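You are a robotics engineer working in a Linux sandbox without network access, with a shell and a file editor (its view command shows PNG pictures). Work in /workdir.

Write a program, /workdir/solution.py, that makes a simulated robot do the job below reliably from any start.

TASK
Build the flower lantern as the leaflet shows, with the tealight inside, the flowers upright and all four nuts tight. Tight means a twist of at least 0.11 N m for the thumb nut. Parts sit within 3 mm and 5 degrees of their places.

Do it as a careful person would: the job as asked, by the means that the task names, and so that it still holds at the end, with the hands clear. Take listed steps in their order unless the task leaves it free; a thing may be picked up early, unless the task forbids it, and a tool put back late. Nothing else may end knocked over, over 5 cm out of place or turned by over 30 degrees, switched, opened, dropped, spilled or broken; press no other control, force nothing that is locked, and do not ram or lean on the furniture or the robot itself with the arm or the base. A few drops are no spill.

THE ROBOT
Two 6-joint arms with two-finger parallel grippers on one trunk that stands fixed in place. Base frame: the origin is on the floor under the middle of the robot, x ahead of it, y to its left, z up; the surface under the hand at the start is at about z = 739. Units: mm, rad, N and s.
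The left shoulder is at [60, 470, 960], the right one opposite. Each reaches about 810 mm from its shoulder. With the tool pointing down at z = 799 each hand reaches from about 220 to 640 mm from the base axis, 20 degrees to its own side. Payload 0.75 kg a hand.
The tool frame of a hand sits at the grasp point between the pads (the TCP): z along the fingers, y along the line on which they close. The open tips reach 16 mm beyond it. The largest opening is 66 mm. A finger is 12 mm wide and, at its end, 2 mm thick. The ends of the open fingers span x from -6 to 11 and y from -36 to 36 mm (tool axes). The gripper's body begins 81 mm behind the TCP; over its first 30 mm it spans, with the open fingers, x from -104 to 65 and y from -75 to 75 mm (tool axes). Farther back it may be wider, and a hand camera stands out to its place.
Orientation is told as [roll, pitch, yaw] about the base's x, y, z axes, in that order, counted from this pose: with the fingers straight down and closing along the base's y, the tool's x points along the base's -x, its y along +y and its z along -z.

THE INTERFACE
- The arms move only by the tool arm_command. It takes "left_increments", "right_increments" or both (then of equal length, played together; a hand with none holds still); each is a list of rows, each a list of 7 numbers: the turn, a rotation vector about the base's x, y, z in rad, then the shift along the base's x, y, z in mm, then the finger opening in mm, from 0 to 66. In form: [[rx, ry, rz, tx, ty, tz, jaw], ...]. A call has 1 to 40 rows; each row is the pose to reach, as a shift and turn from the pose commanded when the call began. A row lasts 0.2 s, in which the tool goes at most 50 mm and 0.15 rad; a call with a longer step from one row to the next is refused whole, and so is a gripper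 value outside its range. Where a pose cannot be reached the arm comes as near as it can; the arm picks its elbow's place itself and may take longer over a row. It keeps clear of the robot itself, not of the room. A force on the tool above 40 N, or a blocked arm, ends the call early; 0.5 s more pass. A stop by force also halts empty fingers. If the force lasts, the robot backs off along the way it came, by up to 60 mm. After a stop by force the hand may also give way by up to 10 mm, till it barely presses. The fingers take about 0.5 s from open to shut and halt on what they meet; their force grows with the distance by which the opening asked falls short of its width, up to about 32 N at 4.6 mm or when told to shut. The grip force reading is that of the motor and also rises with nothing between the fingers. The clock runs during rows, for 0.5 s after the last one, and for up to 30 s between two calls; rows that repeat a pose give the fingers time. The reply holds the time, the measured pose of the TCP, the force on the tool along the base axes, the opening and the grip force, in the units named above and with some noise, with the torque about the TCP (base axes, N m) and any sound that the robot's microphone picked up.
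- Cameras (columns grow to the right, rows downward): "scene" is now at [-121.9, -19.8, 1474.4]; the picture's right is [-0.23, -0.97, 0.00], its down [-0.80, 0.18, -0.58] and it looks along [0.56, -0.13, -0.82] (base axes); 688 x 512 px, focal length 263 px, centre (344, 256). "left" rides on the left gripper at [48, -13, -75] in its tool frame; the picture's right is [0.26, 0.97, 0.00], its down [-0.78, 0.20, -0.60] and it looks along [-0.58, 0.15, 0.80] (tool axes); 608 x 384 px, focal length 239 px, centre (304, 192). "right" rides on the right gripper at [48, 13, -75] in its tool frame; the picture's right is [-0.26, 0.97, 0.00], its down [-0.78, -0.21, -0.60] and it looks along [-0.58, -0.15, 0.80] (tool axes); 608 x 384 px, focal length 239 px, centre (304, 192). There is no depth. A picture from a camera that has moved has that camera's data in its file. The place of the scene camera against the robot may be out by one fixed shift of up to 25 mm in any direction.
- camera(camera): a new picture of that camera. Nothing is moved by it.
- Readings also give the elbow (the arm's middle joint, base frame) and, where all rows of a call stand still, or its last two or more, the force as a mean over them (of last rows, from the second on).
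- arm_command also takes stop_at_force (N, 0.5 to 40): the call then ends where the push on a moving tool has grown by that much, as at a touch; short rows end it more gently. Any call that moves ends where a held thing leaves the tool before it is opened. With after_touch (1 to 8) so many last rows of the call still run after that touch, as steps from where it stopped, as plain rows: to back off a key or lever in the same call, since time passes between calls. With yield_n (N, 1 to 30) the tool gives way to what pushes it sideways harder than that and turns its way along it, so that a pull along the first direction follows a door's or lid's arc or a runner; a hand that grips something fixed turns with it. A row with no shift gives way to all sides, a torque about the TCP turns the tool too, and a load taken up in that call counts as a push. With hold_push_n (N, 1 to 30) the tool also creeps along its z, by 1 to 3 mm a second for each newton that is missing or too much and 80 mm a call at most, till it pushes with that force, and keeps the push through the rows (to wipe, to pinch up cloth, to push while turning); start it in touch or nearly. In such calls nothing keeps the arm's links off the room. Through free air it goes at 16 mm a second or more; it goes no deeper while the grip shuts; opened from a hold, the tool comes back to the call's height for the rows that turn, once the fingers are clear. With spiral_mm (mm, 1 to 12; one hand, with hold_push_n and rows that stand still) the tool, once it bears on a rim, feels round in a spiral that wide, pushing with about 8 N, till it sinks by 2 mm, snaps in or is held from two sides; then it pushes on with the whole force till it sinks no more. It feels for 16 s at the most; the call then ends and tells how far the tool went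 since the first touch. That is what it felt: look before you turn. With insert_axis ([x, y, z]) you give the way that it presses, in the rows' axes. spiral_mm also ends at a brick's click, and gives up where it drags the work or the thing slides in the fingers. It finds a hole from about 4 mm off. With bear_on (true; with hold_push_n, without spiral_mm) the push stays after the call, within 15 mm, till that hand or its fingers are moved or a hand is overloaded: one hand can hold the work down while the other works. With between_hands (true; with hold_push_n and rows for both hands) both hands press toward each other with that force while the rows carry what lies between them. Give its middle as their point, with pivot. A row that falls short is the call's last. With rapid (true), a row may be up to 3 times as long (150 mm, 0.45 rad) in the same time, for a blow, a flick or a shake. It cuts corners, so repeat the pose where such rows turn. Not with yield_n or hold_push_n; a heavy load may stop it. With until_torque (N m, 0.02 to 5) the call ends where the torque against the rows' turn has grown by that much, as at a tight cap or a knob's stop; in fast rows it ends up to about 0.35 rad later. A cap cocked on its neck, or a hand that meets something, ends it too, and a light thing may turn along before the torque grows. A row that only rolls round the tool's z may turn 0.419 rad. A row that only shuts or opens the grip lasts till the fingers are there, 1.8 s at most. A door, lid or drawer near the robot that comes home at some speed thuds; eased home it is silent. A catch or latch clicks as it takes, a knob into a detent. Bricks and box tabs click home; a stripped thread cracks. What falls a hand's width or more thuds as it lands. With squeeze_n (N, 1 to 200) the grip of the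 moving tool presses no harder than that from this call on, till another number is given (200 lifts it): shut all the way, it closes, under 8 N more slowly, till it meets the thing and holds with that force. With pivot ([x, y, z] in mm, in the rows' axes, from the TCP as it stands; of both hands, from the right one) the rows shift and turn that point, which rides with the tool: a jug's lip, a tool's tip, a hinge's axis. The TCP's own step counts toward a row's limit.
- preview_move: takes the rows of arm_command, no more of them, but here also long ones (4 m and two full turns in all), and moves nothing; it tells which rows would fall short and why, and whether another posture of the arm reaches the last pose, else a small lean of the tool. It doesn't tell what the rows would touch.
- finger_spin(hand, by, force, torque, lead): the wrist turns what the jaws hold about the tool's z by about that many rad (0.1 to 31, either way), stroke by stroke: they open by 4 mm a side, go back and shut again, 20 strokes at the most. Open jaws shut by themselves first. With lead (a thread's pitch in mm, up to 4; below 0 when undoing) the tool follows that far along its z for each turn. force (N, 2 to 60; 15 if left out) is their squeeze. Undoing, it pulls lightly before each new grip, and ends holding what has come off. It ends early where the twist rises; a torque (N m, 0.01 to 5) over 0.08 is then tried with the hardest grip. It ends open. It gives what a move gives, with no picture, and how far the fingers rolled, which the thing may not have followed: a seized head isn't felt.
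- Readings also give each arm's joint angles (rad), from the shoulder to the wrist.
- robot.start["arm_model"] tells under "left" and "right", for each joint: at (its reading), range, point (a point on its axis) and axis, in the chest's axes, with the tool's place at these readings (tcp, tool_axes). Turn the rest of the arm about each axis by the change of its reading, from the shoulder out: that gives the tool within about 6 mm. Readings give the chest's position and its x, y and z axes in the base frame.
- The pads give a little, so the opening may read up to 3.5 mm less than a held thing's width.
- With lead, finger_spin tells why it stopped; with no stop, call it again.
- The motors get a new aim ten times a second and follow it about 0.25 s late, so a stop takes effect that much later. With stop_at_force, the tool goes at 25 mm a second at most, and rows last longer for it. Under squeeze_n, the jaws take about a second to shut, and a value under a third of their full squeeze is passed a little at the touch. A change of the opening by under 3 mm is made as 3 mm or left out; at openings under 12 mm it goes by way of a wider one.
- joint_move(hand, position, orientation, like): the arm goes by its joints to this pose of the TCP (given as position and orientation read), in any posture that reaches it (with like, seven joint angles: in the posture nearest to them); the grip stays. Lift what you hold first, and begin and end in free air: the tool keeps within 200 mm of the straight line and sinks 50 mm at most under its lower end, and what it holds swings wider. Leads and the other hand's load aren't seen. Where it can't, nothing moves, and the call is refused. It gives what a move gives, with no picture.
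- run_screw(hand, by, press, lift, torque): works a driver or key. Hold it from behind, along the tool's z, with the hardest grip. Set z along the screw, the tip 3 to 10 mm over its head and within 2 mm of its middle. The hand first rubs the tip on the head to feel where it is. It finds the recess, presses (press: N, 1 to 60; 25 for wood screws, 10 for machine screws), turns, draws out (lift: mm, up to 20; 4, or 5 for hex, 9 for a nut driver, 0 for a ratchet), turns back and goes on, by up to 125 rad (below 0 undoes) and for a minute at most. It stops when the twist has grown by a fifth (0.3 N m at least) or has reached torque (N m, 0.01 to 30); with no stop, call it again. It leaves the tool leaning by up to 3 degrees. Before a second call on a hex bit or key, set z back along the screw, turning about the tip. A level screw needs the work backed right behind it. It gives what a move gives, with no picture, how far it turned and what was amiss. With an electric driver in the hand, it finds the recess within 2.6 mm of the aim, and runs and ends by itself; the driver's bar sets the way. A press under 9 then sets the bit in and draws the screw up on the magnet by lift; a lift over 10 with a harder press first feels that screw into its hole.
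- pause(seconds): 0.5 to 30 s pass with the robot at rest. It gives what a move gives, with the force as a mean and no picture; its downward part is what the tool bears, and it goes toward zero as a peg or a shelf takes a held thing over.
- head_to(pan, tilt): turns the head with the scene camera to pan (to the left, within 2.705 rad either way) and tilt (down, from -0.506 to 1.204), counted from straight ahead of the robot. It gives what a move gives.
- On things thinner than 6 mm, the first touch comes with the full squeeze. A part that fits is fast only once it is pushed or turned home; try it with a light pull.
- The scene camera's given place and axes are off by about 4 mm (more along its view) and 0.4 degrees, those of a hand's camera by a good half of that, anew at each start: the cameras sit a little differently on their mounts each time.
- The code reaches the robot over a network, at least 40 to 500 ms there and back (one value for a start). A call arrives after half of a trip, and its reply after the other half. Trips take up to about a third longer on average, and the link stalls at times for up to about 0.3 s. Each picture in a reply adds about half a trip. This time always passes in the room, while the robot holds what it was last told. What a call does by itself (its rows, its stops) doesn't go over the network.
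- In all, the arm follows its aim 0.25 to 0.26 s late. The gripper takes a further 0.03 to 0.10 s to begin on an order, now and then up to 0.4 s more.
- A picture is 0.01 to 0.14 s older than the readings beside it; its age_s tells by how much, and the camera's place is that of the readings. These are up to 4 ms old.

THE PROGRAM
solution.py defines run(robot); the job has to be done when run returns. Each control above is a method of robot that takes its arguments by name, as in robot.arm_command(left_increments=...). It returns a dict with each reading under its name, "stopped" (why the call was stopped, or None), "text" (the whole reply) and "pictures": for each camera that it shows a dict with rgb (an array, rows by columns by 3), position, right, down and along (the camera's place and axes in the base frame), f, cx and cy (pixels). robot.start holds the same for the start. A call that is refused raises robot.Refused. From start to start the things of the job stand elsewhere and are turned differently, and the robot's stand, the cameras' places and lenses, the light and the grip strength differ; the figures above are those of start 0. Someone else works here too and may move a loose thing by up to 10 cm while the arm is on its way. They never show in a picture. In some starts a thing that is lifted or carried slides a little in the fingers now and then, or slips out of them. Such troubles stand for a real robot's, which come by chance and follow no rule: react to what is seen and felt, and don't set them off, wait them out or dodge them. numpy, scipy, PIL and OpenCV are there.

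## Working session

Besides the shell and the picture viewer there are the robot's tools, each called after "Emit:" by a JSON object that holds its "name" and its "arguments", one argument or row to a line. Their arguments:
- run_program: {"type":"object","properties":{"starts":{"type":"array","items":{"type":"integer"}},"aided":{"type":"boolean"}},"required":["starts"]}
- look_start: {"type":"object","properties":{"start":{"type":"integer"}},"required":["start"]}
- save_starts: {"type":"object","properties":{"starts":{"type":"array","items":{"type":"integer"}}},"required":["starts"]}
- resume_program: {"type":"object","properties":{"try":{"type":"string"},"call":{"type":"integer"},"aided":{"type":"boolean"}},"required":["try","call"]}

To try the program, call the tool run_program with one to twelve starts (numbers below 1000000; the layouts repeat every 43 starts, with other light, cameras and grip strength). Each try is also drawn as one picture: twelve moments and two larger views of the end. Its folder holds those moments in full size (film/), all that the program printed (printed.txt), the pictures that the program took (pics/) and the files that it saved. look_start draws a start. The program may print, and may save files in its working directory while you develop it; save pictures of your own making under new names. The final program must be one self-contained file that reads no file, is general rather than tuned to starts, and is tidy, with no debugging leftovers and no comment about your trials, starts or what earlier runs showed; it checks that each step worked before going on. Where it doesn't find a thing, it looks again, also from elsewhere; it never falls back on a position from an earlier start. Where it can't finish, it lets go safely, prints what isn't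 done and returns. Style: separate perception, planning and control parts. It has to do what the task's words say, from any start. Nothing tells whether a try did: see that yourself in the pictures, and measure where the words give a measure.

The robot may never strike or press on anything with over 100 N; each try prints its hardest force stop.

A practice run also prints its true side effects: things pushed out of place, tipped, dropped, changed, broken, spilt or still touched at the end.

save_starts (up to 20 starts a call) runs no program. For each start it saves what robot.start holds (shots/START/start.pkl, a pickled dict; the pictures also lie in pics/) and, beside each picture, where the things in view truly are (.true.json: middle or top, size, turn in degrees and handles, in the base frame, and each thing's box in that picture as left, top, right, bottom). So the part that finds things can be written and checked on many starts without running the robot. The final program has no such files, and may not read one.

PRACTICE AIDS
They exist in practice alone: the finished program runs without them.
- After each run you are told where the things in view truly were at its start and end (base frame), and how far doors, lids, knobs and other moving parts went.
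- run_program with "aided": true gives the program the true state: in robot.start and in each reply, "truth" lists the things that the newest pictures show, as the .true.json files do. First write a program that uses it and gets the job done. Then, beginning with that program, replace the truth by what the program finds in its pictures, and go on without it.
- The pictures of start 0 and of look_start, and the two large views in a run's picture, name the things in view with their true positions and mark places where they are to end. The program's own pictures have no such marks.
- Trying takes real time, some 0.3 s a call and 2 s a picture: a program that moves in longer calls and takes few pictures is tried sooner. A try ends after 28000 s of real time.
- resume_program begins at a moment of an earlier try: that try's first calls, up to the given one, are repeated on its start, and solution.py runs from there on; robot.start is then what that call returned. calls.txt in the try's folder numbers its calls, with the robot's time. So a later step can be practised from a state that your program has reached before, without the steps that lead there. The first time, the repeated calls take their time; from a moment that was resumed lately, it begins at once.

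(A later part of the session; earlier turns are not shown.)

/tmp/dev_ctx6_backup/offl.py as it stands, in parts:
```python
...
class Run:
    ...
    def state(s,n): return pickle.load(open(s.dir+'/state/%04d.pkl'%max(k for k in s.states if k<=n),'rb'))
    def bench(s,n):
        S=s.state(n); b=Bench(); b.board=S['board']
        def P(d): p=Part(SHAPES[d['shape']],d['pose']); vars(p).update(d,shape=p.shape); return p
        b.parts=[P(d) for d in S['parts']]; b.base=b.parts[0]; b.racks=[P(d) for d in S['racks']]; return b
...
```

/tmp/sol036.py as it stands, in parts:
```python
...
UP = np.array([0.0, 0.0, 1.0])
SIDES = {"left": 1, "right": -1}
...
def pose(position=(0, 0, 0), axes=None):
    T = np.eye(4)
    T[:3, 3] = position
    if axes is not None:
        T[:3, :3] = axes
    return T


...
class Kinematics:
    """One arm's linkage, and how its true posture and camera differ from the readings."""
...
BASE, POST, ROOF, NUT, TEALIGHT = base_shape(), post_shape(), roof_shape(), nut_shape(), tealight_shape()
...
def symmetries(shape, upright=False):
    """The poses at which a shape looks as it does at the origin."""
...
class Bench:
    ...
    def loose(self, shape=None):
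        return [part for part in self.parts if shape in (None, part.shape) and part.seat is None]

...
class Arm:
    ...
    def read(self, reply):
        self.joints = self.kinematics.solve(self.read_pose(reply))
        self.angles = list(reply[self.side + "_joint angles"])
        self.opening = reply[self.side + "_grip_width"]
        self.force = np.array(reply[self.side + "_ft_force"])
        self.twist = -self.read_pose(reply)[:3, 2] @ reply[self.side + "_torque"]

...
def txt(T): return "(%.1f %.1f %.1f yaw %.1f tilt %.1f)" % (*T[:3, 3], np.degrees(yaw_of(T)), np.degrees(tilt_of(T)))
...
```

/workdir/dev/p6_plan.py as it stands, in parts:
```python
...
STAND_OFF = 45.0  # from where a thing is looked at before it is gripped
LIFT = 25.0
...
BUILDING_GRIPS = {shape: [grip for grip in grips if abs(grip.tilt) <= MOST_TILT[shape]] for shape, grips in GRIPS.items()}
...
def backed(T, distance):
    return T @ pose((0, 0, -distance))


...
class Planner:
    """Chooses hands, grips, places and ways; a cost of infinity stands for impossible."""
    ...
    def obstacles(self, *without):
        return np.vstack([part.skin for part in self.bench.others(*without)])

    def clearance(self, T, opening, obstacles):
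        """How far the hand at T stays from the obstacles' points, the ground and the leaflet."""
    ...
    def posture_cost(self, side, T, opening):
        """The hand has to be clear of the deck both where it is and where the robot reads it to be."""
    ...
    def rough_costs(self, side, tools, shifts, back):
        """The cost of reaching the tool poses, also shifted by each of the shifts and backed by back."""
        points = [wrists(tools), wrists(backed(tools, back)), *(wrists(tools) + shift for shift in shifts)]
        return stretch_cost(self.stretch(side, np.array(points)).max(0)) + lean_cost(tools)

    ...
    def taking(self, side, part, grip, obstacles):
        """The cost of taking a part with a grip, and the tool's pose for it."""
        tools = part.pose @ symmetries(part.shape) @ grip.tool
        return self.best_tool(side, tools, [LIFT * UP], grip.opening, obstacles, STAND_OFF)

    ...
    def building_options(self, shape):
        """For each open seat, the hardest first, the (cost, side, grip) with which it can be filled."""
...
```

```bash
cd /workdir; cat > dev/ps.py <<'EOF'
# offline planner on a saved state
exec(open('/workdir/dev/offl.py').read())
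def planner_at(run,n):
    R=Run.__new__(Run); R.dir='/workdir/runs/'+run; R.states=sorted(int(f[:4]) for f in os.listdir(R.dir+'/state')); S=R.state(n); K={}
    for k,a in S['arms'].items(): K[k]=Kinematics((60,470*SIDES[k],960),a['mount']); K[k].errors,K[k].stand=a['errors'],a['stand']
    return Planner(R.bench(n),K),S
EOF
cat > /tmp/d2.py <<'EOF'
exec(open('/workdir/dev/ps.py').read())
P,S=planner_at('038_start96',902); b=P.bench
print({k:[(round(c,1),s) for c,s,g in w] for k,w in P.building_options(NUT).items()})
g=BUILDING_GRIPS[NUT][0]
for p in b.loose(NUT):
    print(txt(p.pose),P.taking('left',p,g,P.obstacles(p))[0])
    T=p.pose@symmetries(NUT)@g.tool
    print(P.rough_costs('left',T,[LIFT*UP],STAND_OFF).round(1)); print([round(min(P.clearance(backed(t,d),g.opening,P.obstacles(p)) for d in (0,22,45)),1) for t in T]); print([round(P.posture_cost('left',t,g.opening),1) for t in T])
EOF
OMP_NUM_THREADS=1 python3 /tmp/d2.py | sed 's/np.float64//g; s/[()]//g' | cut -c1-220; grep -n "TROUBLE\|DRAG\|sites\|BUILD\|SHIFT\|reversal\|put " runs/038_start195/log.txt | cut -c1-150 | tail -22;  grep -n "TROUBLE\|DRAG\|sites\|BUILD\|SHIFT\|tealight" runs/038_start121/log.txt | cut -c1-150 | head -30
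```

```text
{0: [0.3, 'left'], 1: [0.2, 'left']}
460.77 -148.05 748.36 yaw 0.01 tilt 0.13 inf
[inf inf inf inf inf inf inf inf inf inf inf inf inf inf inf inf inf inf inf inf inf inf inf inf]
[1.2, 1.2, 1.2, 1.2, 1.1, 1.1, 1.2, 1.2, 1.2, 1.2, 1.2, 1.2, 1.2, 1.2, 1.1, 1.1, 1.2, 1.2, 1.2, 1.2, 1.2, 1.3, 1.3, 1.2]
[inf, inf, inf, inf, inf, inf, inf, inf, inf, inf, inf, inf, inf, inf, inf, inf, inf, inf, inf, inf, inf, inf, inf, inf]
336.45 -10.10 748.02 yaw 89.81 tilt 0.09 inf
[0.2 0.2 0.2 0.2 0.2 0.2 0.2 0.2 0.2 0.2 0.2 0.2 0.2 0.2 0.2 0.2 0.2 0.2 0.2 0.2 0.2 0.2 0.2 0.2]
[0.2, 0.2, 0.2, 0.2, 0.2, 0.2, 0.2, 0.2, 0.2, 0.2, 0.2, 0.2, 0.2, 0.2, 0.2, 0.2, 0.2, 0.2, 0.2, 0.2, 0.2, -0.5, -3.2, -3.2]
[1.0, 1.3, inf, 1.2, 1.0, 0.8, 0.7, 0.5, 0.4, 0.3, 0.2, 0.1, 0.0, 0.0, 0.0, 0.0, 0.0, 0.1, 0.2, 0.3, 0.4, 0.5, 0.7, 0.8]
190: 221  304 sites 7.0 [(325, -3), (325, -3), (325, -3), (325, -3)]
191: 221  304 BUILD post (395.3 181.8 747.3 yaw 90.1 tilt 0.1) seat 1 left 0
220: 251  340 sites 7.0 [(325, -3), (325, -3), (325, -3)]
221: 251  340 BUILD pane (439.3 -307.8 748.2 yaw -0.1 tilt 2.1) seat 0 right 10
247: 280  377 sites 7.0 [(326, -3), (326, -3), (326, -3)]
248: 280  377 BUILD pane (439.3 -251.4 748.3 yaw -0.1 tilt 2.4) seat 3 right 15
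280: 310  416 sites 6.8 [(326, -2), (326, -2), (326, -2)]
281: 310  416 BUILD pane (439.3 -195.6 749.2 yaw 0.1 tilt 2.1) seat 1 right 0
307: 336  450 sites 6.8 [(326, -2), (326, -2), (326, -2)]
308: 336  450 BUILD pane (439.6 -139.3 749.0 yaw -0.1 tilt 2.4) seat 2 right 0
334: 363  483 sites 6.8 [(326, -2), (326, -2)]
335: 363  483 BUILD roof (300.7 280.5 748.4 yaw 18.7 tilt 0.2) seat 0 left 5
357: 388  515 sites 6.8 [(325, -3)]
358: 388  515 BUILD nut (374.5 -118.8 748.8 yaw -0.0 tilt 1.9) seat 3 right 0
366: 398  530    reversal -0.85
430: 481  634 sites 6.8 [(330, -6)]
431: 481  634 SHIFT nut (528.6 -253.9 746.7 yaw 4.0 tilt 79.3) -> (460.0 83.7 747.9 yaw -0.2 tilt 0.0) right -80 12.3
439: 491  659    reversal -0.73
440: 491  659 TROUBLE <run_path>.Trouble: no place was found for the nut ['work', 'step', 'step', 'go_on_with', 'set_down']
444: 550  743 TROUBLE <run_path>.Trouble: no place was found for the nut ['work', 'step', 'step', 'go_on_with', 'set_down']
448: 608  825 TROUBLE <run_path>.Trouble: no place was found for the nut ['work', 'step', 'step', 'go_on_with', 'set_down']
452: 666  908 TROUBLE <run_path>.Trouble: no place was found for the nut ['work', 'step', 'step', 'go_on_with', 'set_down']
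18:  62  100    tealight 0.00 (584.1 -50.1 762.1 yaw 0.4 tilt 26.6) 0.94 822
19:  62  100 sites 22.3 [(479, 127), (479, 127), (339, -13), (339, -13), (339, -13)]
20:  62  100 sites 22.6 [(339, -13), (339, -13), (339, -13), (339, -13), (339, -13)]
21:  62  100 SHIFT roof (304.2 77.1 747.2 yaw 8.1 tilt 0.1) -> (321.6 314.4 746.5 yaw -0.3 tilt 0.0) left 0 0.6
34:  79  154 sites 16.2 [(479, 127), (479, 127), (339, -13), (339, -13), (339, -13)]
35:  79  154 sites 16.6 [(339, -13), (339, -13), (339, -13), (339, -13), (339, -13)]
36:  79  154 SHIFT nut (398.3 -125.1 747.3 yaw 0.0 tilt 1.8) -> (288.7 -270.4 746.5 yaw -0.3 tilt 0.0) right 0 2.5
50:  97  187 sites 11.8 [(479, 127), (479, 127), (339, -33), (339, -33), (339, -33)]
51:  97  187 sites 13.3 [(339, -13), (339, -13), (339, -13), (339, -13), (339, -13)]
52:  97  187 DRAG (478.7 127.4 746.4 yaw -16.0 tilt 0.1) [-140. -140.    0.] 8 of 8 left [-40. -40.  65.] 10
81: 127  231 sites 7.3 [(341, -9), (341, -9), (341, -9), (341, -9), (341, -9)]
82: 127  231 sites 16.6 [(341, 91), (341, 91), (341, -69), (341, -69), (341, -69)]
83: 127  231 DRAG (341.4 -9.2 745.7 yaw 2.5 tilt 0.1) [  0. 100.   0.] 6 of 6 left [40. 40. 65.] 0
106: 148  263 sites 13.6 [(341, 87), (341, 87), (341, -53), (341, -53), (341, -53)]
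107: 148  263 sites 13.8 [(341, -33), (341, -33), (341, -33), (341, -33), (341, -33)]
108: 148  263 SHIFT nut (454.7 -61.7 746.9 yaw 0.0 tilt 1.2) -> (348.7 -270.7 746.5 yaw -0.3 tilt 0.0) right 0 5.1
122: 168  301 sites 7.6 [(341, 87), (341, 87), (341, -53), (341, -53), (341, -53)]
123: 168  301 sites 7.9 [(341, -53), (341, -53), (341, -53), (341, -53), (341, -53)]
124: 168  301 DRAG (340.7 87.4 746.1 yaw 37.0 tilt 0.1) [   0. -140.    0.] 8 of 8 right [-40. -40.  65.] 10
153: 194  338 sites 4.7 [(340, -50), (340, -50), (340, -50), (340, -50), (340, -50)]
154: 194  338 sites 22.8 [(340, 10), (340, 10), (340, -110), (340, -110), (340, -110)]
155: 194  338 DRAG (339.5 -50.5 745.4 yaw 50.4 tilt 0.2) [ 0. 60.  0.] 4 of 4 left [40. 40. 65.] 0
172: 217  376 sites 7.0 [(338, 7), (338, 7), (338, -53), (338, -53), (338, -53)]
173: 217  376 sites 7.6 [(338, -53), (338, -53), (338, -53), (338, -53), (338, -53)]
174: 217  376 DRAG (338.5 7.0 746.2 yaw 43.9 tilt 0.1) [  0. -60.   0.] 4 of 4 right [-40. -40.  65.] 0
191: 235  406 sites 4.3 [(338, -50), (338, -50), (338, -50), (338, -50), (338, -50)]
192: 235  406 sites 22.7 [(338, 10), (338, 10), (358, -110), (358, -110), (358, -110)]
193: 235  406 TROUBLE <run_path>.Trouble: no place for the lantern lets the hands build in the tealight ['work', 'step', 'step', 'move_lantern']
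208: 294  509    tealight 0.00 (584.6 -50.4 761.9 yaw 0.4 tilt 25.5) 0.95 1060
209: 294  509 sites 4.4 [(337, -50), (337, -50), (337, -50), (337, -50), (337, -50)]
```

```bash
cd /workdir; wc -l dev/p*.py
```

```text
   199 dev/p1_basics.py
   203 dev/p2_shapes.py
   183 dev/p3_calib.py
   202 dev/p4_fit.py
   113 dev/p5_world.py
   239 dev/p5z_find.py
   470 dev/p6_plan.py
   174 dev/p7_arm.py
   518 dev/p8_skills.py
   194 dev/p9_task.py
    71 dev/plansim.py
     6 dev/ps.py
  2572 total
```

```bash
cd /workdir; cat dev/p6_plan.py
```

```text
# ======================================================================================
# Planning: hands, grips, places and ways
# ======================================================================================

HAND_BLOCKS = (box((-25, 25), (-75, 75), (-100, -73)),     # the fingers' rail
               box((40, 65), (-33, 33), (-115, -72)),      # the camera
               box((-110, 65), (-28, 28), (-140, -93)),    # the brackets
               box((-35, 35), (-35, 35), (-240, -100)))    # the wrist
LEAST_JOINTS = np.array([-2.0, -1.6, 0.1, -2.6, 0.3, -2.9])
MOST_JOINTS = np.array([2.0, 1.215, 2.9, 2.6, 2.1, 2.9])
WRIST_REACH = 592.0
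DECK_FRONT, DECK_TOP = 194.0, 836.0  # the platform on which the arms stand, with a margin
STAND_OFF = 45.0  # from where a thing is looked at before it is gripped
LIFT = 25.0
RELEASE = 10.0    # by how much the fingers open to let go
BASE_GYRATION = 50.0  # the radius at which the board's friction on the base acts


@functools.lru_cache
def hand_model(opening):
    """The planes of the hand's convex pieces, and points along their edges."""
    fingers = [finger_corners(opening, sign) for sign in (-1, 1)]
    halfway = [np.unique((corners[:, None] + corners).reshape(-1, 3) / 2, axis=0) for corners in HAND_BLOCKS]
    return [convex(corners) for corners in (*fingers, *HAND_BLOCKS)], np.vstack(fingers + halfway)


class Grip:
    """A way to hold a shape: the tool's pose in the shape's frame, and the width between the pads."""

    def __init__(self, point, in_tool, width, tilt, yaw=0.0, gap=9.0):
        self.tool = pose(point, tool_axes(0, -tilt, yaw)) @ pose(-np.array(in_tool, float))
        self.held = inverse(self.tool)
        self.point, self.width, self.tilt = point, width, tilt
        self.opening = min(FULL_OPENING, width + 2 * gap)


def tilts(least, most):
    return np.radians([t for t in (*range(-90, -10, 10), *range(-10, 30, 5), *range(30, 91, 10)) if least <= t <= most])


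GRIPS = {
    POST: [Grip(UP * (POST_HEIGHT - 15), (2, 0, 4 if abs(t) < 0.65 else 11), POST_WIDTH, t) for t in tilts(-60, 60)],
    PANE: [Grip(UP * (PANE_HEIGHT - 12), (2, 0, 2 if abs(t) < 0.3 else 7), PANE_THICKNESS, t) for t in tilts(-30, 30)],
    ROOF: [Grip(UP * 22, (1, 0, 6), 2 * KNOB_RADIUS, t, yaw) for t in tilts(0, 30) for yaw in np.arange(4) * np.pi / 8],
    NUT: [Grip(UP * NUT_HEIGHT / 2, (0, 0, 12.5), 2 * NUT_RADIUS, t, gap=7) for t in (*tilts(-80, 60), *wrap(tilts(-80, 60) + np.pi))],
    TEALIGHT: [Grip(UP * 15, (1.5, 0, 11), 2 * TEALIGHT_RADIUS, t) for t in tilts(-90, 90)],
}
MOST_TILT = {TEALIGHT: 0.1, POST: 0.6, PANE: 0.6, ROOF: 0.6, NUT: 0.0}
BUILDING_GRIPS = {shape: [grip for grip in grips if abs(grip.tilt) <= MOST_TILT[shape]] for shape, grips in GRIPS.items()}


def as_released(shape, held):
    """The pose, over its place on the board, in which a held part is let go: a round one that is held at
    a steep angle is left to tip onto its foot or, where the hand can't lean that far, laid on its side or head."""
    tilt = np.arctan2(-held[2, 0], -held[2, 2])
    if shape.turns or abs(tilt) < 0.6:
        return np.eye(4)
    least = abs(tilt) - (0.95 if tilt > 0 else 0.8)
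    turn = max(least, min(abs(tilt) - 0.45, 0.6)) if least < 0.86 else max(least + 0.08, np.pi / 2) if least < 1.85 else np.pi
    return grounded(shape, shape.middle, rot_y(-np.sign(tilt) * turn), 0)


def grounded(shape, middle, axes, ground):
    """The pose of a shape that touches the ground with these axes, under the point middle."""
    return pose([*(middle - axes @ shape.middle)[:2], resting(shape, axes, ground)], axes)


def at_rest(part, ground):
    """The pose to which a part tips when it is let go."""
    axis = part.pose[:3, 2]
    nearest = np.sign(axis[2]) * UP if abs(axis[2]) > 0.5 else unit(axis * [1, 1, 0])
    return grounded(part.shape, part.middle, turn_between(axis, nearest) @ part.pose[:3, :3], ground)


def trailing(T, grip, step):
    """The pose of the base at T once it has been dragged by step; held by a round rod, it swings into line."""
    for _ in range(8):
        swing = np.cross(T[:3, :3] @ grip.point, step / 8)[2] / BASE_GYRATION ** 2 if grip.width == ROD_WIDTH else 0.0
        T = standing(*(T[:3, 3] + step / 8), yaw_of(T) + swing)
    return T


def meets_deck(T, opening):
    points = apply(T, hand_model(round(opening))[1])
    return ((points[:, 0] < DECK_FRONT) & (points[:, 2] < DECK_TOP)).any()


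def backed(T, distance):
    return T @ pose((0, 0, -distance))


def wrists(tools):
    return tools[..., :3, 3] - Kinematics.HAND * tools[..., :3, 2]


def stretch_cost(distance, limit=WRIST_REACH):
    return np.where(distance < limit, (np.maximum(distance - 545, 0) / 25) ** 2, np.inf)


def lean_cost(tools):
    lean = np.arccos(np.clip(-tools[..., 2, 2], -1, 1))
    return np.where(lean < 1.1, (lean / 0.4) ** 2, np.inf)


class Planner:
    """Chooses hands, grips, places and ways; a cost of infinity stands for impossible."""

    def __init__(self, bench, kinematics):
        self.bench, self.kinematics = bench, kinematics

    def shoulder(self, side):
        return apply(self.kinematics[side].stand, self.kinematics[side].shoulder)

    def stretch(self, side, points):
        return np.linalg.norm(points - self.shoulder(side), axis=-1)

    def obstacles(self, *without):
        return np.vstack([part.skin for part in self.bench.others(*without)])

    def clearance(self, T, opening, obstacles):
        """How far the hand at T stays from the obstacles' points, the ground and the leaflet."""
        solids, corners = hand_model(round(opening))
        corners = apply(T, corners)
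        on_board = apply(inverse(self.bench.board), corners)
        behind = BOARD_SIZE[0] / 2 + 45 + 0.5 * on_board[:, 2].clip(0) - on_board[:, 0]
        least = min(behind.min(), 3 * self.bench.height_over_ground(corners).min())
        points = obstacles[(obstacles > corners.min(0) - [20, 20, 0.5]).all(1) & (obstacles < corners.max(0) + 20).all(1)]
        if len(points):
            points = apply(inverse(T), points)
            least = min(least, *(outside_by(planes, points).min() for planes in solids))
        return least

    def posture_cost(self, side, T, opening):
        """The hand has to be clear of the deck both where it is and where the robot reads it to be."""
        q = self.kinematics[side].reading_for(T)
        if q is None or (q < LEAST_JOINTS).any() or (q > MOST_JOINTS).any():
            return np.inf
        if meets_deck(raised(T, 4), opening) or meets_deck(self.kinematics[side].forward(q), opening):
            return np.inf
        return 0.15 * q[5] ** 2 + 0.3 * q[3] ** 2 + (max(q[1] - 1.12, 0) / 0.02) ** 2

    def rough_costs(self, side, tools, shifts, back):
        """The cost of reaching the tool poses, also shifted by each of the shifts and backed by back."""
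        points = [wrists(tools), wrists(backed(tools, back)), *(wrists(tools) + shift for shift in shifts)]
        return stretch_cost(self.stretch(side, np.array(points)).max(0)) + lean_cost(tools)

    def best_tool(self, side, tools, shifts, opening, obstacles, back=0.0):
        """The cost of the cheapest of the tool poses, and that pose."""
        costs, best = self.rough_costs(side, tools, shifts, back), (np.inf, None)
        for k in np.argsort(costs):
            if costs[k] >= best[0]:
                break
            cost = costs[k] + max(self.posture_cost(side, T, opening) for T in (tools[k], backed(tools[k], back), shifted(tools[k], shifts[-1])))
            if cost < best[0]:
                room = min(self.clearance(backed(tools[k], d), opening, obstacles) for d in {0, back / 2, back})
                cost += (6 / room) ** 2 if room > 1.5 else np.inf
                if cost < best[0]:
                    best = cost, tools[k]
        return best

    def taking(self, side, part, grip, obstacles):
        """The cost of taking a part with a grip, and the tool's pose for it."""
        tools = part.pose @ symmetries(part.shape) @ grip.tool
        return self.best_tool(side, tools, [LIFT * UP], grip.opening, obstacles, STAND_OFF)

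    def putting(self, side, shape, places, held, width, obstacles, lift=LIFT):
        """The cost of putting a shape, at held in the tool's frame, on the best of the places."""
        released = as_released(shape, held)
        tools = np.vstack([place @ symmetries(shape, True) @ released @ inverse(held) for place in places])
        if tilt_of(released) > 1:  # laid crosswise, so that the wrist can roll to either of its ends
            tools = tools[abs(tools[:, :2, 1] @ unit((places[0][:3, 3] - self.shoulder(side))[:2])) > 0.55]
        return self.best_tool(side, tools, [lift * UP], width + RELEASE, obstacles)

    def building(self, side, shape, seat, held, width, obstacles):
        """The cost of filling a seat, and the tool's pose there."""
        return self.putting(side, shape, [self.bench.seat_pose(shape, seat)], held, width, obstacles, ENTRY[shape] + 12)

    def building_options(self, shape):
        """For each open seat, the hardest first, the (cost, side, grip) with which it can be filled."""
        obstacles, options = self.obstacles(), {}
        for seat in self.bench.open_seats(shape):
            ways = [(self.building(side, shape, seat, grip.held, grip.width, obstacles)[0], side, grip)
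                    for side in SIDES for grip in BUILDING_GRIPS[shape]]
            options[seat] = sorted((way for way in ways if way[0] < np.inf), key=lambda way: way[0])
        return dict(sorted(options.items(), key=lambda item: -item[1][0][0] if item[1] else 0))

    def direct(self, parts, ways):
        """The cheapest (part, side, grip) that takes one of the parts in one of the ways, or None."""
        best = np.inf, None
        for part in parts:
            obstacles = self.obstacles(part)
            for cost, side, grip in ways:
                if cost < best[0]:
                    cost += self.taking(side, part, grip, obstacles)[0]
                    if cost < best[0]:
                        best = cost, (part, side, grip)
        return best[1]

    def spots(self, shape, points, avoided=()):
        """Places for a shape that are clear of the points, and the cost of their crowding, which is high among
        the avoided points. The roof lies square to the board; round things may also stand just beside it."""
        bench = self.bench
        places = box(np.arange(-135, 136, 15), np.arange(-300, 301, 15), (0,))
        if not shape.turns:
            beside = BOARD_SIZE[1] / 2 + shape.radius + 30
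            places = np.vstack([places, box(np.arange(-120, 61, 15), (-beside, beside), (-BOARD_SIZE[2],))])
        size, norm = (ROOF_SIDE / 2, np.inf) if shape is ROOF else (shape.radius, 2)
        room, tall_room, later_room = (KDTree(apply(inverse(bench.board), p)[:, :2]).query(places[:, :2], p=norm)[0] - size
                                       for p in (points, points[points[:, 2] > bench.level + 60], np.reshape(avoided, (-1, 3))))
        off_board, places = places[:, 2] < 0, apply(bench.board, places)
        free = (room > 12) & (off_board | (bench.beyond_edge(places) < -min(size + 4.5, 30)))
        costs = (20 / room.clip(1)) ** 2 + (70 / (tall_room + size).clip(1)) ** 2 + 10 * (later_room < 12) + 2 * off_board
        return places[free], costs[free]

    def reach_costs(self, side, places, shape, held, limit):
        """Roughly the cost of having a part at the places, with the hand leaning the best way."""
        tool = as_released(shape, held) @ inverse(held)
        wrist, away = wrists(tool), places - self.shoulder(side)
        distance = np.hypot(np.hypot(away[:, 0], away[:, 1]) - np.hypot(*wrist[:2]), away[:, 2] + wrist[2] + LIFT)
        return stretch_cost(distance, limit) + lean_cost(tool)

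    def setting_down(self, part, holds, users, reserved=np.zeros((0, 3)), avoided=()):
        """The cheapest (cost, index of the hold, place) to set a part down from one of the holds
        (cost, side, held, width), if possible where one of the users (side, grip) can take it."""
        shape, obstacles, best = part.shape, self.obstacles(part), (np.inf, None, None)
        places, crowding = self.spots(shape, np.vstack([obstacles, reserved]), avoided)
        later = np.min([self.reach_costs(side, places, shape, grip.held, np.inf) for side, grip in users], 0)
        costs = np.array([cost + self.reach_costs(side, places, shape, held, WRIST_REACH) for cost, side, held, _ in holds])
        yaws = yaw_of(self.bench.board) + np.arange(4 if shape is POST else 1) * np.pi / 8
        for k in np.argsort(costs.min(0) + crowding + later)[:80]:
            if costs[:, k].min() + crowding[k] + later[k] >= best[0] - 2:
                break
            for index, yaw in itertools.product(np.argsort(costs[:, k])[:4], yaws):
                cost, side, held, width = holds[index]
                there = Part(shape, standing(*places[k], yaw))
                cost += crowding[k] + self.putting(side, shape, [there.pose], held, width, obstacles)[0]
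                if cost < best[0]:
                    cost += min(later[k] + 15, *(self.taking(user, there, grip, obstacles)[0] for user, grip in users))
                    best = min(best, (cost, index, there.pose), key=lambda plan: plan[0])
        return best

    def takes(self, part, *without):
        """The (cost, side, grip) with which a part can be taken, were some others not there."""
        obstacles = self.obstacles(part, *without)
        takes = ((self.taking(side, part, grip, obstacles)[0], side, grip) for side in SIDES for grip in GRIPS[part.shape])
        return (take for take in takes if take[0] < np.inf)

    def shifting(self, part, users, reserved, avoided):
        """The cheapest (cost, part, side, grip, place) to take a part and set it down, see setting_down."""
        takes = list(self.takes(part))
        holds = [(cost + 40 * int(tilt_of(as_released(part.shape, grip.held))), side, grip.held, grip.width) for cost, side, grip in takes]
        cost, index, place = self.setting_down(part, holds, users, reserved, avoided) if takes else (np.inf, None, None)
        return (cost, part, *takes[index][1:], place) if cost < np.inf else (np.inf, part, None, None, None)

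    def hindering(self, part):
        """The fewest loose neighbours that keep the hands from a part."""
        near = [other for other in self.bench.loose() if other.shape not in (BASE, PANE) and other is not part
                and np.linalg.norm(other.middle - part.middle) < 160]
        groups = (group for count in range(3) for group in itertools.combinations(near, count))
        return next((group for group in groups if any(self.takes(part, *group))), ())

    def handles(self):
        """The grips by which the lantern can be dragged, in lists of one width."""
        bench, leans = self.bench, np.radians(np.arange(-40, 41, 10))
        if bench.built(ROOF):
            return [[Grip(UP * (POST_TOP + 22), (1, 0, 6), 2 * KNOB_RADIUS, t, k * np.pi / 8) for t in tilts(0, 30) for k in range(16)]]
        handles = []
        for seat, place in enumerate(ROD_PLACES):
            kinds = [(65, 4, ROD_WIDTH, 16) if seat in bench.open_seats(POST) else (85, 4, POST_WIDTH, 4)]
            for height, depth, width, turns in kinds + [(ROD_TOP - 5, 12, ROD_WIDTH, 16)] * bool(bench.built(PANE)):
                handles.append([Grip(place + UP * height, (2, 0, depth), width, t, 2 * np.pi * k / turns) for t in leans for k in range(turns)])
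        return handles

    def dragging(self, route):
        """The (side, grip, route) to drag the lantern along the route, or along as much of it as can be."""
        base, lantern = self.bench.base.pose, self.bench.lantern()
        own, passed = self.obstacles(*self.bench.others(*lantern)), self.obstacles(*lantern)[::5]
        own, passed = (points[points[:, 2] > self.bench.level + 35] for points in (own, passed))
        while len(route) > 1:
            options = []
            for grips in self.handles():
                poses = list(itertools.accumulate(np.diff(route, axis=0), lambda T, step: trailing(T, grips[0], step), initial=base))
                shifts = np.array([apply(T, grips[0].point) for T in poses]) - apply(base, grips[0].point)
                swing = np.ptp(np.unwrap([yaw_of(T) for T in poses]))
                leading = unit(base[:2, :3] @ grips[0].point) @ unit(route[-1, :2])
                obstacles = np.vstack([own, *(np.vstack([passed, apply(T @ inverse(base), own[::5])]) - shift for T, shift in zip(poses, shifts))])
                tools = base @ np.array([grip.tool for grip in grips])
                for side in SIDES if swing < 1.9 else ():
                    cost, tool = self.best_tool(side, tools, shifts + LIFT * UP, grips[0].opening, obstacles, STAND_OFF)
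                    if tool is not None:
                        options.append((cost - leading + 2 * swing ** 2, side, grips[abs(tools - tool).sum((1, 2)).argmin()]))
            if options:
                return (*min(options, key=lambda option: option[0])[1:], route)
            route = route[:len(route) * 3 // 4]
        raise Trouble("the lantern can't be dragged")

    def aloft(self, side, T, load):
        """T raised till the hand and load, points in its frame, are over all on the bench."""
        lowest = apply(T, np.vstack([hand_model(round(FULL_OPENING))[1], load]))[:, 2].min()
        return self.drawn_in(side, raised(T, max(0, self.bench.ceiling() - lowest)))

    def drawn_in(self, side, T):
        """T shifted toward the shoulder as far as the arm's reach needs."""
        inward = unit((self.shoulder(side) - wrists(T)) * [1, 1, 0])
        while self.stretch(side, wrists(T)) > WRIST_REACH + 4:
            T = shifted(T, 2 * inward)
        return T

    def way(self, side, start, goal, load):
        """Tool poses that lead from start to goal: up, across and down, unless it is near."""
        step = difference(goal, start)
        if np.hypot(*step[:2]) < 12 and np.linalg.norm(step[3:]) < 0.12:
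            return between(start, goal)
        kinematics = self.kinematics[side]
        up, over = (self.aloft(side, T, load) for T in (start, goal))
        a, b = (kinematics.reading_for(T) for T in (up, over))
        across = [self.aloft(side, kinematics.true_tool(q), load) for q in np.linspace(a, b, 2 + int(abs(b - a).max() / 0.15))]
        return between(start, up) + across[1:] + between(over, goal)


# ======================================================================================
# Planning: where the lantern stands
# ======================================================================================

class Sites:
    """The arms reach over the lantern only on some of the board. This plans, on a grid of shifts
    from its present place, where it stands for each of the leaflet's steps that are left."""

    GRID = 20.0
    SHIFT_COST = 3.0        # of moving the lantern or another part
    OUT_OF_REACH = 70.0     # the cost of a seat that has to be filled with the lantern elsewhere
    PASSING, STANDING = 16.0, 45.0  # the room that it needs from loose parts

    def __init__(self, planner, stay=True):
        self.planner, self.bench = planner, planner.bench
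        self.base = self.bench.base.pose
        shifts = box(np.arange(-300, 301, self.GRID), np.arange(-600, 601, self.GRID), (0,))
        self.shifts = shifts[np.argsort(np.linalg.norm(shifts, axis=1))]
        room = np.minimum(-self.bench.beyond_edge(self.base[:3, 3] + self.shifts) - 62,
                          np.min([self.gaps(part.skin[::9], True) for part in self.bench.racks + self.bench.loose(PANE)], 0) - 20)
        allowed = room >= min(0, room[0] - 2)
        self.shifts, self.cramped = self.shifts[allowed], -0.2 * room[allowed].clip(max=0)
        self.cramped += 100 * (not stay) * (np.linalg.norm(self.shifts, axis=1) < 50)
        self.margin = 7.0 * self.shifts.any(1)  # a move doesn't end exactly where it should
        self.gap_to = {part: self.gaps(part.skin[::5], part.shape is POST) for part in self.bench.loose() if part.shape not in (BASE, PANE)}
        self.clearing = {part: self.SHIFT_COST * (50 if not any(planner.takes(part)) else 2 if part.shape.turns else 1) for part in self.gap_to}
        self.costs = {shape: self.step_costs(shape) for shape in steps_from(self.bench.due())}
        self.routes = self.plan()
        self.next_route = self.routes[self.bench.due()]

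    def gaps(self, points, swinging=False):
        """How far the nearest of the points lies outside the base's outline, at each shift."""
        tree, shifts = KDTree(apply(inverse(self.base), points)[:, :2]), (self.shifts @ self.base[:3, :3])[:, :2]
        gaps = tree.query(shifts, p=np.inf)[0] - BASE_SIDE / 2
        return np.minimum(gaps, tree.query(shifts)[0] - BASE.radius + 10) if swinging else gaps

    def filling_costs(self, side, shape, seat, grip, lantern):
        """The cost of filling a seat, at each shift."""
        tools = self.bench.seat_pose(shape, seat) @ symmetries(shape, True) @ grip.tool
        distance = self.planner.stretch(side, wrists(tools) + UP * (ENTRY[shape] + 12) + self.shifts[:, None])
        costs = np.where(distance + self.margin[:, None] < WRIST_REACH, (np.maximum(distance - 565, 0) / 18) ** 2, np.inf) + 0.1 * lean_cost(tools)
        clear = [np.isfinite(costs[:, k]).any() and self.planner.clearance(T, grip.width + RELEASE, lantern) > 3 for k, T in enumerate(tools)]
        return costs[:, clear].min(1, initial=np.inf)

    def fetching_costs(self, side, part, grip):
        """The cost of taking a part from beside the lantern, at each shift."""
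        tools = part.pose @ symmetries(part.shape, tilt_of(part.pose) < 1) @ grip.tool
        costs = np.full(len(self.shifts), np.inf)
        for T, cost in zip(tools, self.planner.rough_costs(side, tools, [LIFT * UP], STAND_OFF)):
            if cost < np.inf:
                points = apply(T, hand_model(round(grip.opening))[1])
                costs = np.minimum(costs, np.where(self.gaps(points[points[:, 2] < self.bench.level + ROD_TOP + 4]) > self.margin - 7, 0.1 * cost, np.inf))
        return costs

    def relay_costs(self, side, part):
        """The cost of shifting a part to where a hand can take it to build it in, at each shift."""
        planner, shape = self.planner, part.shape
        staying = [other for other in self.gap_to if other is not part and other.shape in steps_from(shape)] + self.bench.racks
        places, costs = planner.spots(shape, np.vstack([other.skin[::5] for other in staying] or [np.zeros((0, 3))]))
        takes = [planner.reach_costs(taker, places, shape, grip.held, WRIST_REACH - 8) for taker in SIDES for grip in GRIPS[shape][::2]
                 if planner.rough_costs(taker, part.pose @ symmetries(shape) @ grip.tool, [LIFT * UP], STAND_OFF).min() < np.inf]
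        costs = costs + np.min(takes or [np.full(len(places), np.inf)], 0)
        costs += np.min([planner.reach_costs(side, places, shape, grip.held, WRIST_REACH - 8) for grip in BUILDING_GRIPS[shape]], 0)
        away = (places - self.base[:3, 3] - self.shifts[:, None]) @ self.base[:3, :2]
        clear = abs(away).max(2) - BASE_SIDE / 2 > max(65, shape.radius + 15) + self.margin[:, None]
        return self.SHIFT_COST + np.where(clear, 0.3 * costs, np.inf).min(1, initial=40)

    def step_costs(self, shape):
        """The cost of building in what is left of a shape, at each shift."""
        bench = self.bench
        earlier = [other for other in SEATS if other not in steps_from(shape)]
        lantern = np.vstack([bench.base.skin, *(apply(self.base @ seat, other.skin) for other in earlier for seat in SEATS[other])])
        seats, parts = bench.open_seats(shape), bench.loose(shape)
        table = np.full((len(seats), len(seats), len(self.shifts)), np.inf)
        for side in SIDES:
            relays = [np.inf if shape is PANE else self.relay_costs(side, part) for part in parts]
            for grip in BUILDING_GRIPS[shape]:
                filling = np.array([self.filling_costs(side, shape, seat, grip, lantern) for seat in seats])
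                fetching = np.zeros_like(filling)
                for row, part, relay in zip(fetching, parts, relays):
                    row += np.minimum(relay, self.fetching_costs(side, part, grip))
                table = np.minimum(table, fetching[:, None] + filling)
        orders = itertools.permutations(range(len(seats)))
        return np.min([table[range(len(seats)), order].clip(max=self.OUT_OF_REACH).sum(0) for order in orders], 0)

    def hems_in(self, part):
        """At each shift, whether a part has to be cleared away before the lantern is moved there."""
        return self.gap_to[part] < (self.PASSING if part.shape is ROOF else self.STANDING)

    def move_costs(self, shape):
        """The cost of moving the lantern from each shift to each before a step, and the shift passed last on the way."""
        lengths = np.linalg.norm(self.shifts[:, None] - self.shifts, axis=2)
        late = PANE not in steps_from(shape) or self.bench.built(PANE)
        steps, arriving = lengths / 300, np.full(len(lengths), self.SHIFT_COST * (4 if late else 1))
        for part, gap in self.gap_to.items():
            if part.shape in steps_from(shape):
                hit = gap < min(self.PASSING, gap[0] - 1)
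                steps += self.clearing[part] * np.outer(~hit, hit)
                arriving += self.clearing[part] * (self.hems_in(part) & ~hit)
        costs, before = dijkstra(np.where(lengths < 1.5 * self.GRID, steps, 0), return_predecessors=True)
        return (costs + arriving) * (lengths > 0), before

    def plan(self):
        """For each shape that is left, the indices of the shifts along which the lantern moves before it is built in."""
        value, choices = 0, []
        for shape in reversed(steps_from(self.bench.due())):
            costs, before = self.move_costs(shape)
            costs += value + self.costs[shape] + self.cramped
            value = costs.min(1)
            choices.insert(0, (shape, costs.argmin(1), before))
        here, routes = 0, {}
        for shape, goals, before in choices:
            route = [goals[here]]
            while route[0] != here:
                route.insert(0, before[here, route[0]])
            here, routes[shape] = route[-1], route
        log("sites %.1f" % value[0], [tuple((self.base[:2, 3] + self.shifts[r[-1]][:2]).round().astype(int).tolist()) for r in routes.values()])
        return routes

    def hopeless(self):
        shape = self.bench.due()
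        return self.costs[shape].min() >= self.OUT_OF_REACH * len(self.bench.open_seats(shape))

    def blockers(self):
        """The loose parts that are in the way of the next move."""
        route = self.next_route
        return [part for part, gap in self.gap_to.items()
                if gap[route[1:]].min() < min(self.PASSING, gap[0] - 1) or self.hems_in(part)[route[-1]]]

    def users(self, shape):
        """The (side, grip) that are likely to build in a shape."""
        place = self.base[:3, 3] + self.shifts[self.routes[shape][-1]]
        distances = {side: self.planner.stretch(side, place) for side in SIDES}
        return [(side, grip) for side in SIDES if distances[side] < min(distances.values()) + 40 for grip in BUILDING_GRIPS[shape][::2]]

    def swept(self, route, shape):
        """Points that mark the room which the lantern needs from a shape, along a route and at its end."""
        outline = box(*[np.linspace(-BASE_SIDE / 2, BASE_SIDE / 2, 13)] * 2, (0,))
        return np.vstack([*(apply(self.base, 1.15 * outline) + self.shifts[k] for k in route),
                          apply(self.base, (1.65 if len(route) > 1 and shape is not ROOF else 1) * outline) + self.shifts[route[-1]],
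                          apply(self.base, outline) + self.shifts[route[-1]] + UP * ROD_TOP])

    def shifting(self, part, users=None, keep_clear=()):
        """Planner.shifting to a place that the lantern doesn't need, nor the hands to get at some other parts."""
        routes = [route for shape, route in self.routes.items() if part.shape in steps_from(shape)]
        reserved, avoided = ([self.swept(route, part.shape) for route in chosen] for chosen in (routes[:1], routes))
        reserved += [other.middle + radius * ring_directions(24) for other in keep_clear for radius in range(20, 141, 20)]
        return self.planner.shifting(part, users or self.users(part.shape), np.vstack(reserved), np.vstack(avoided))
```

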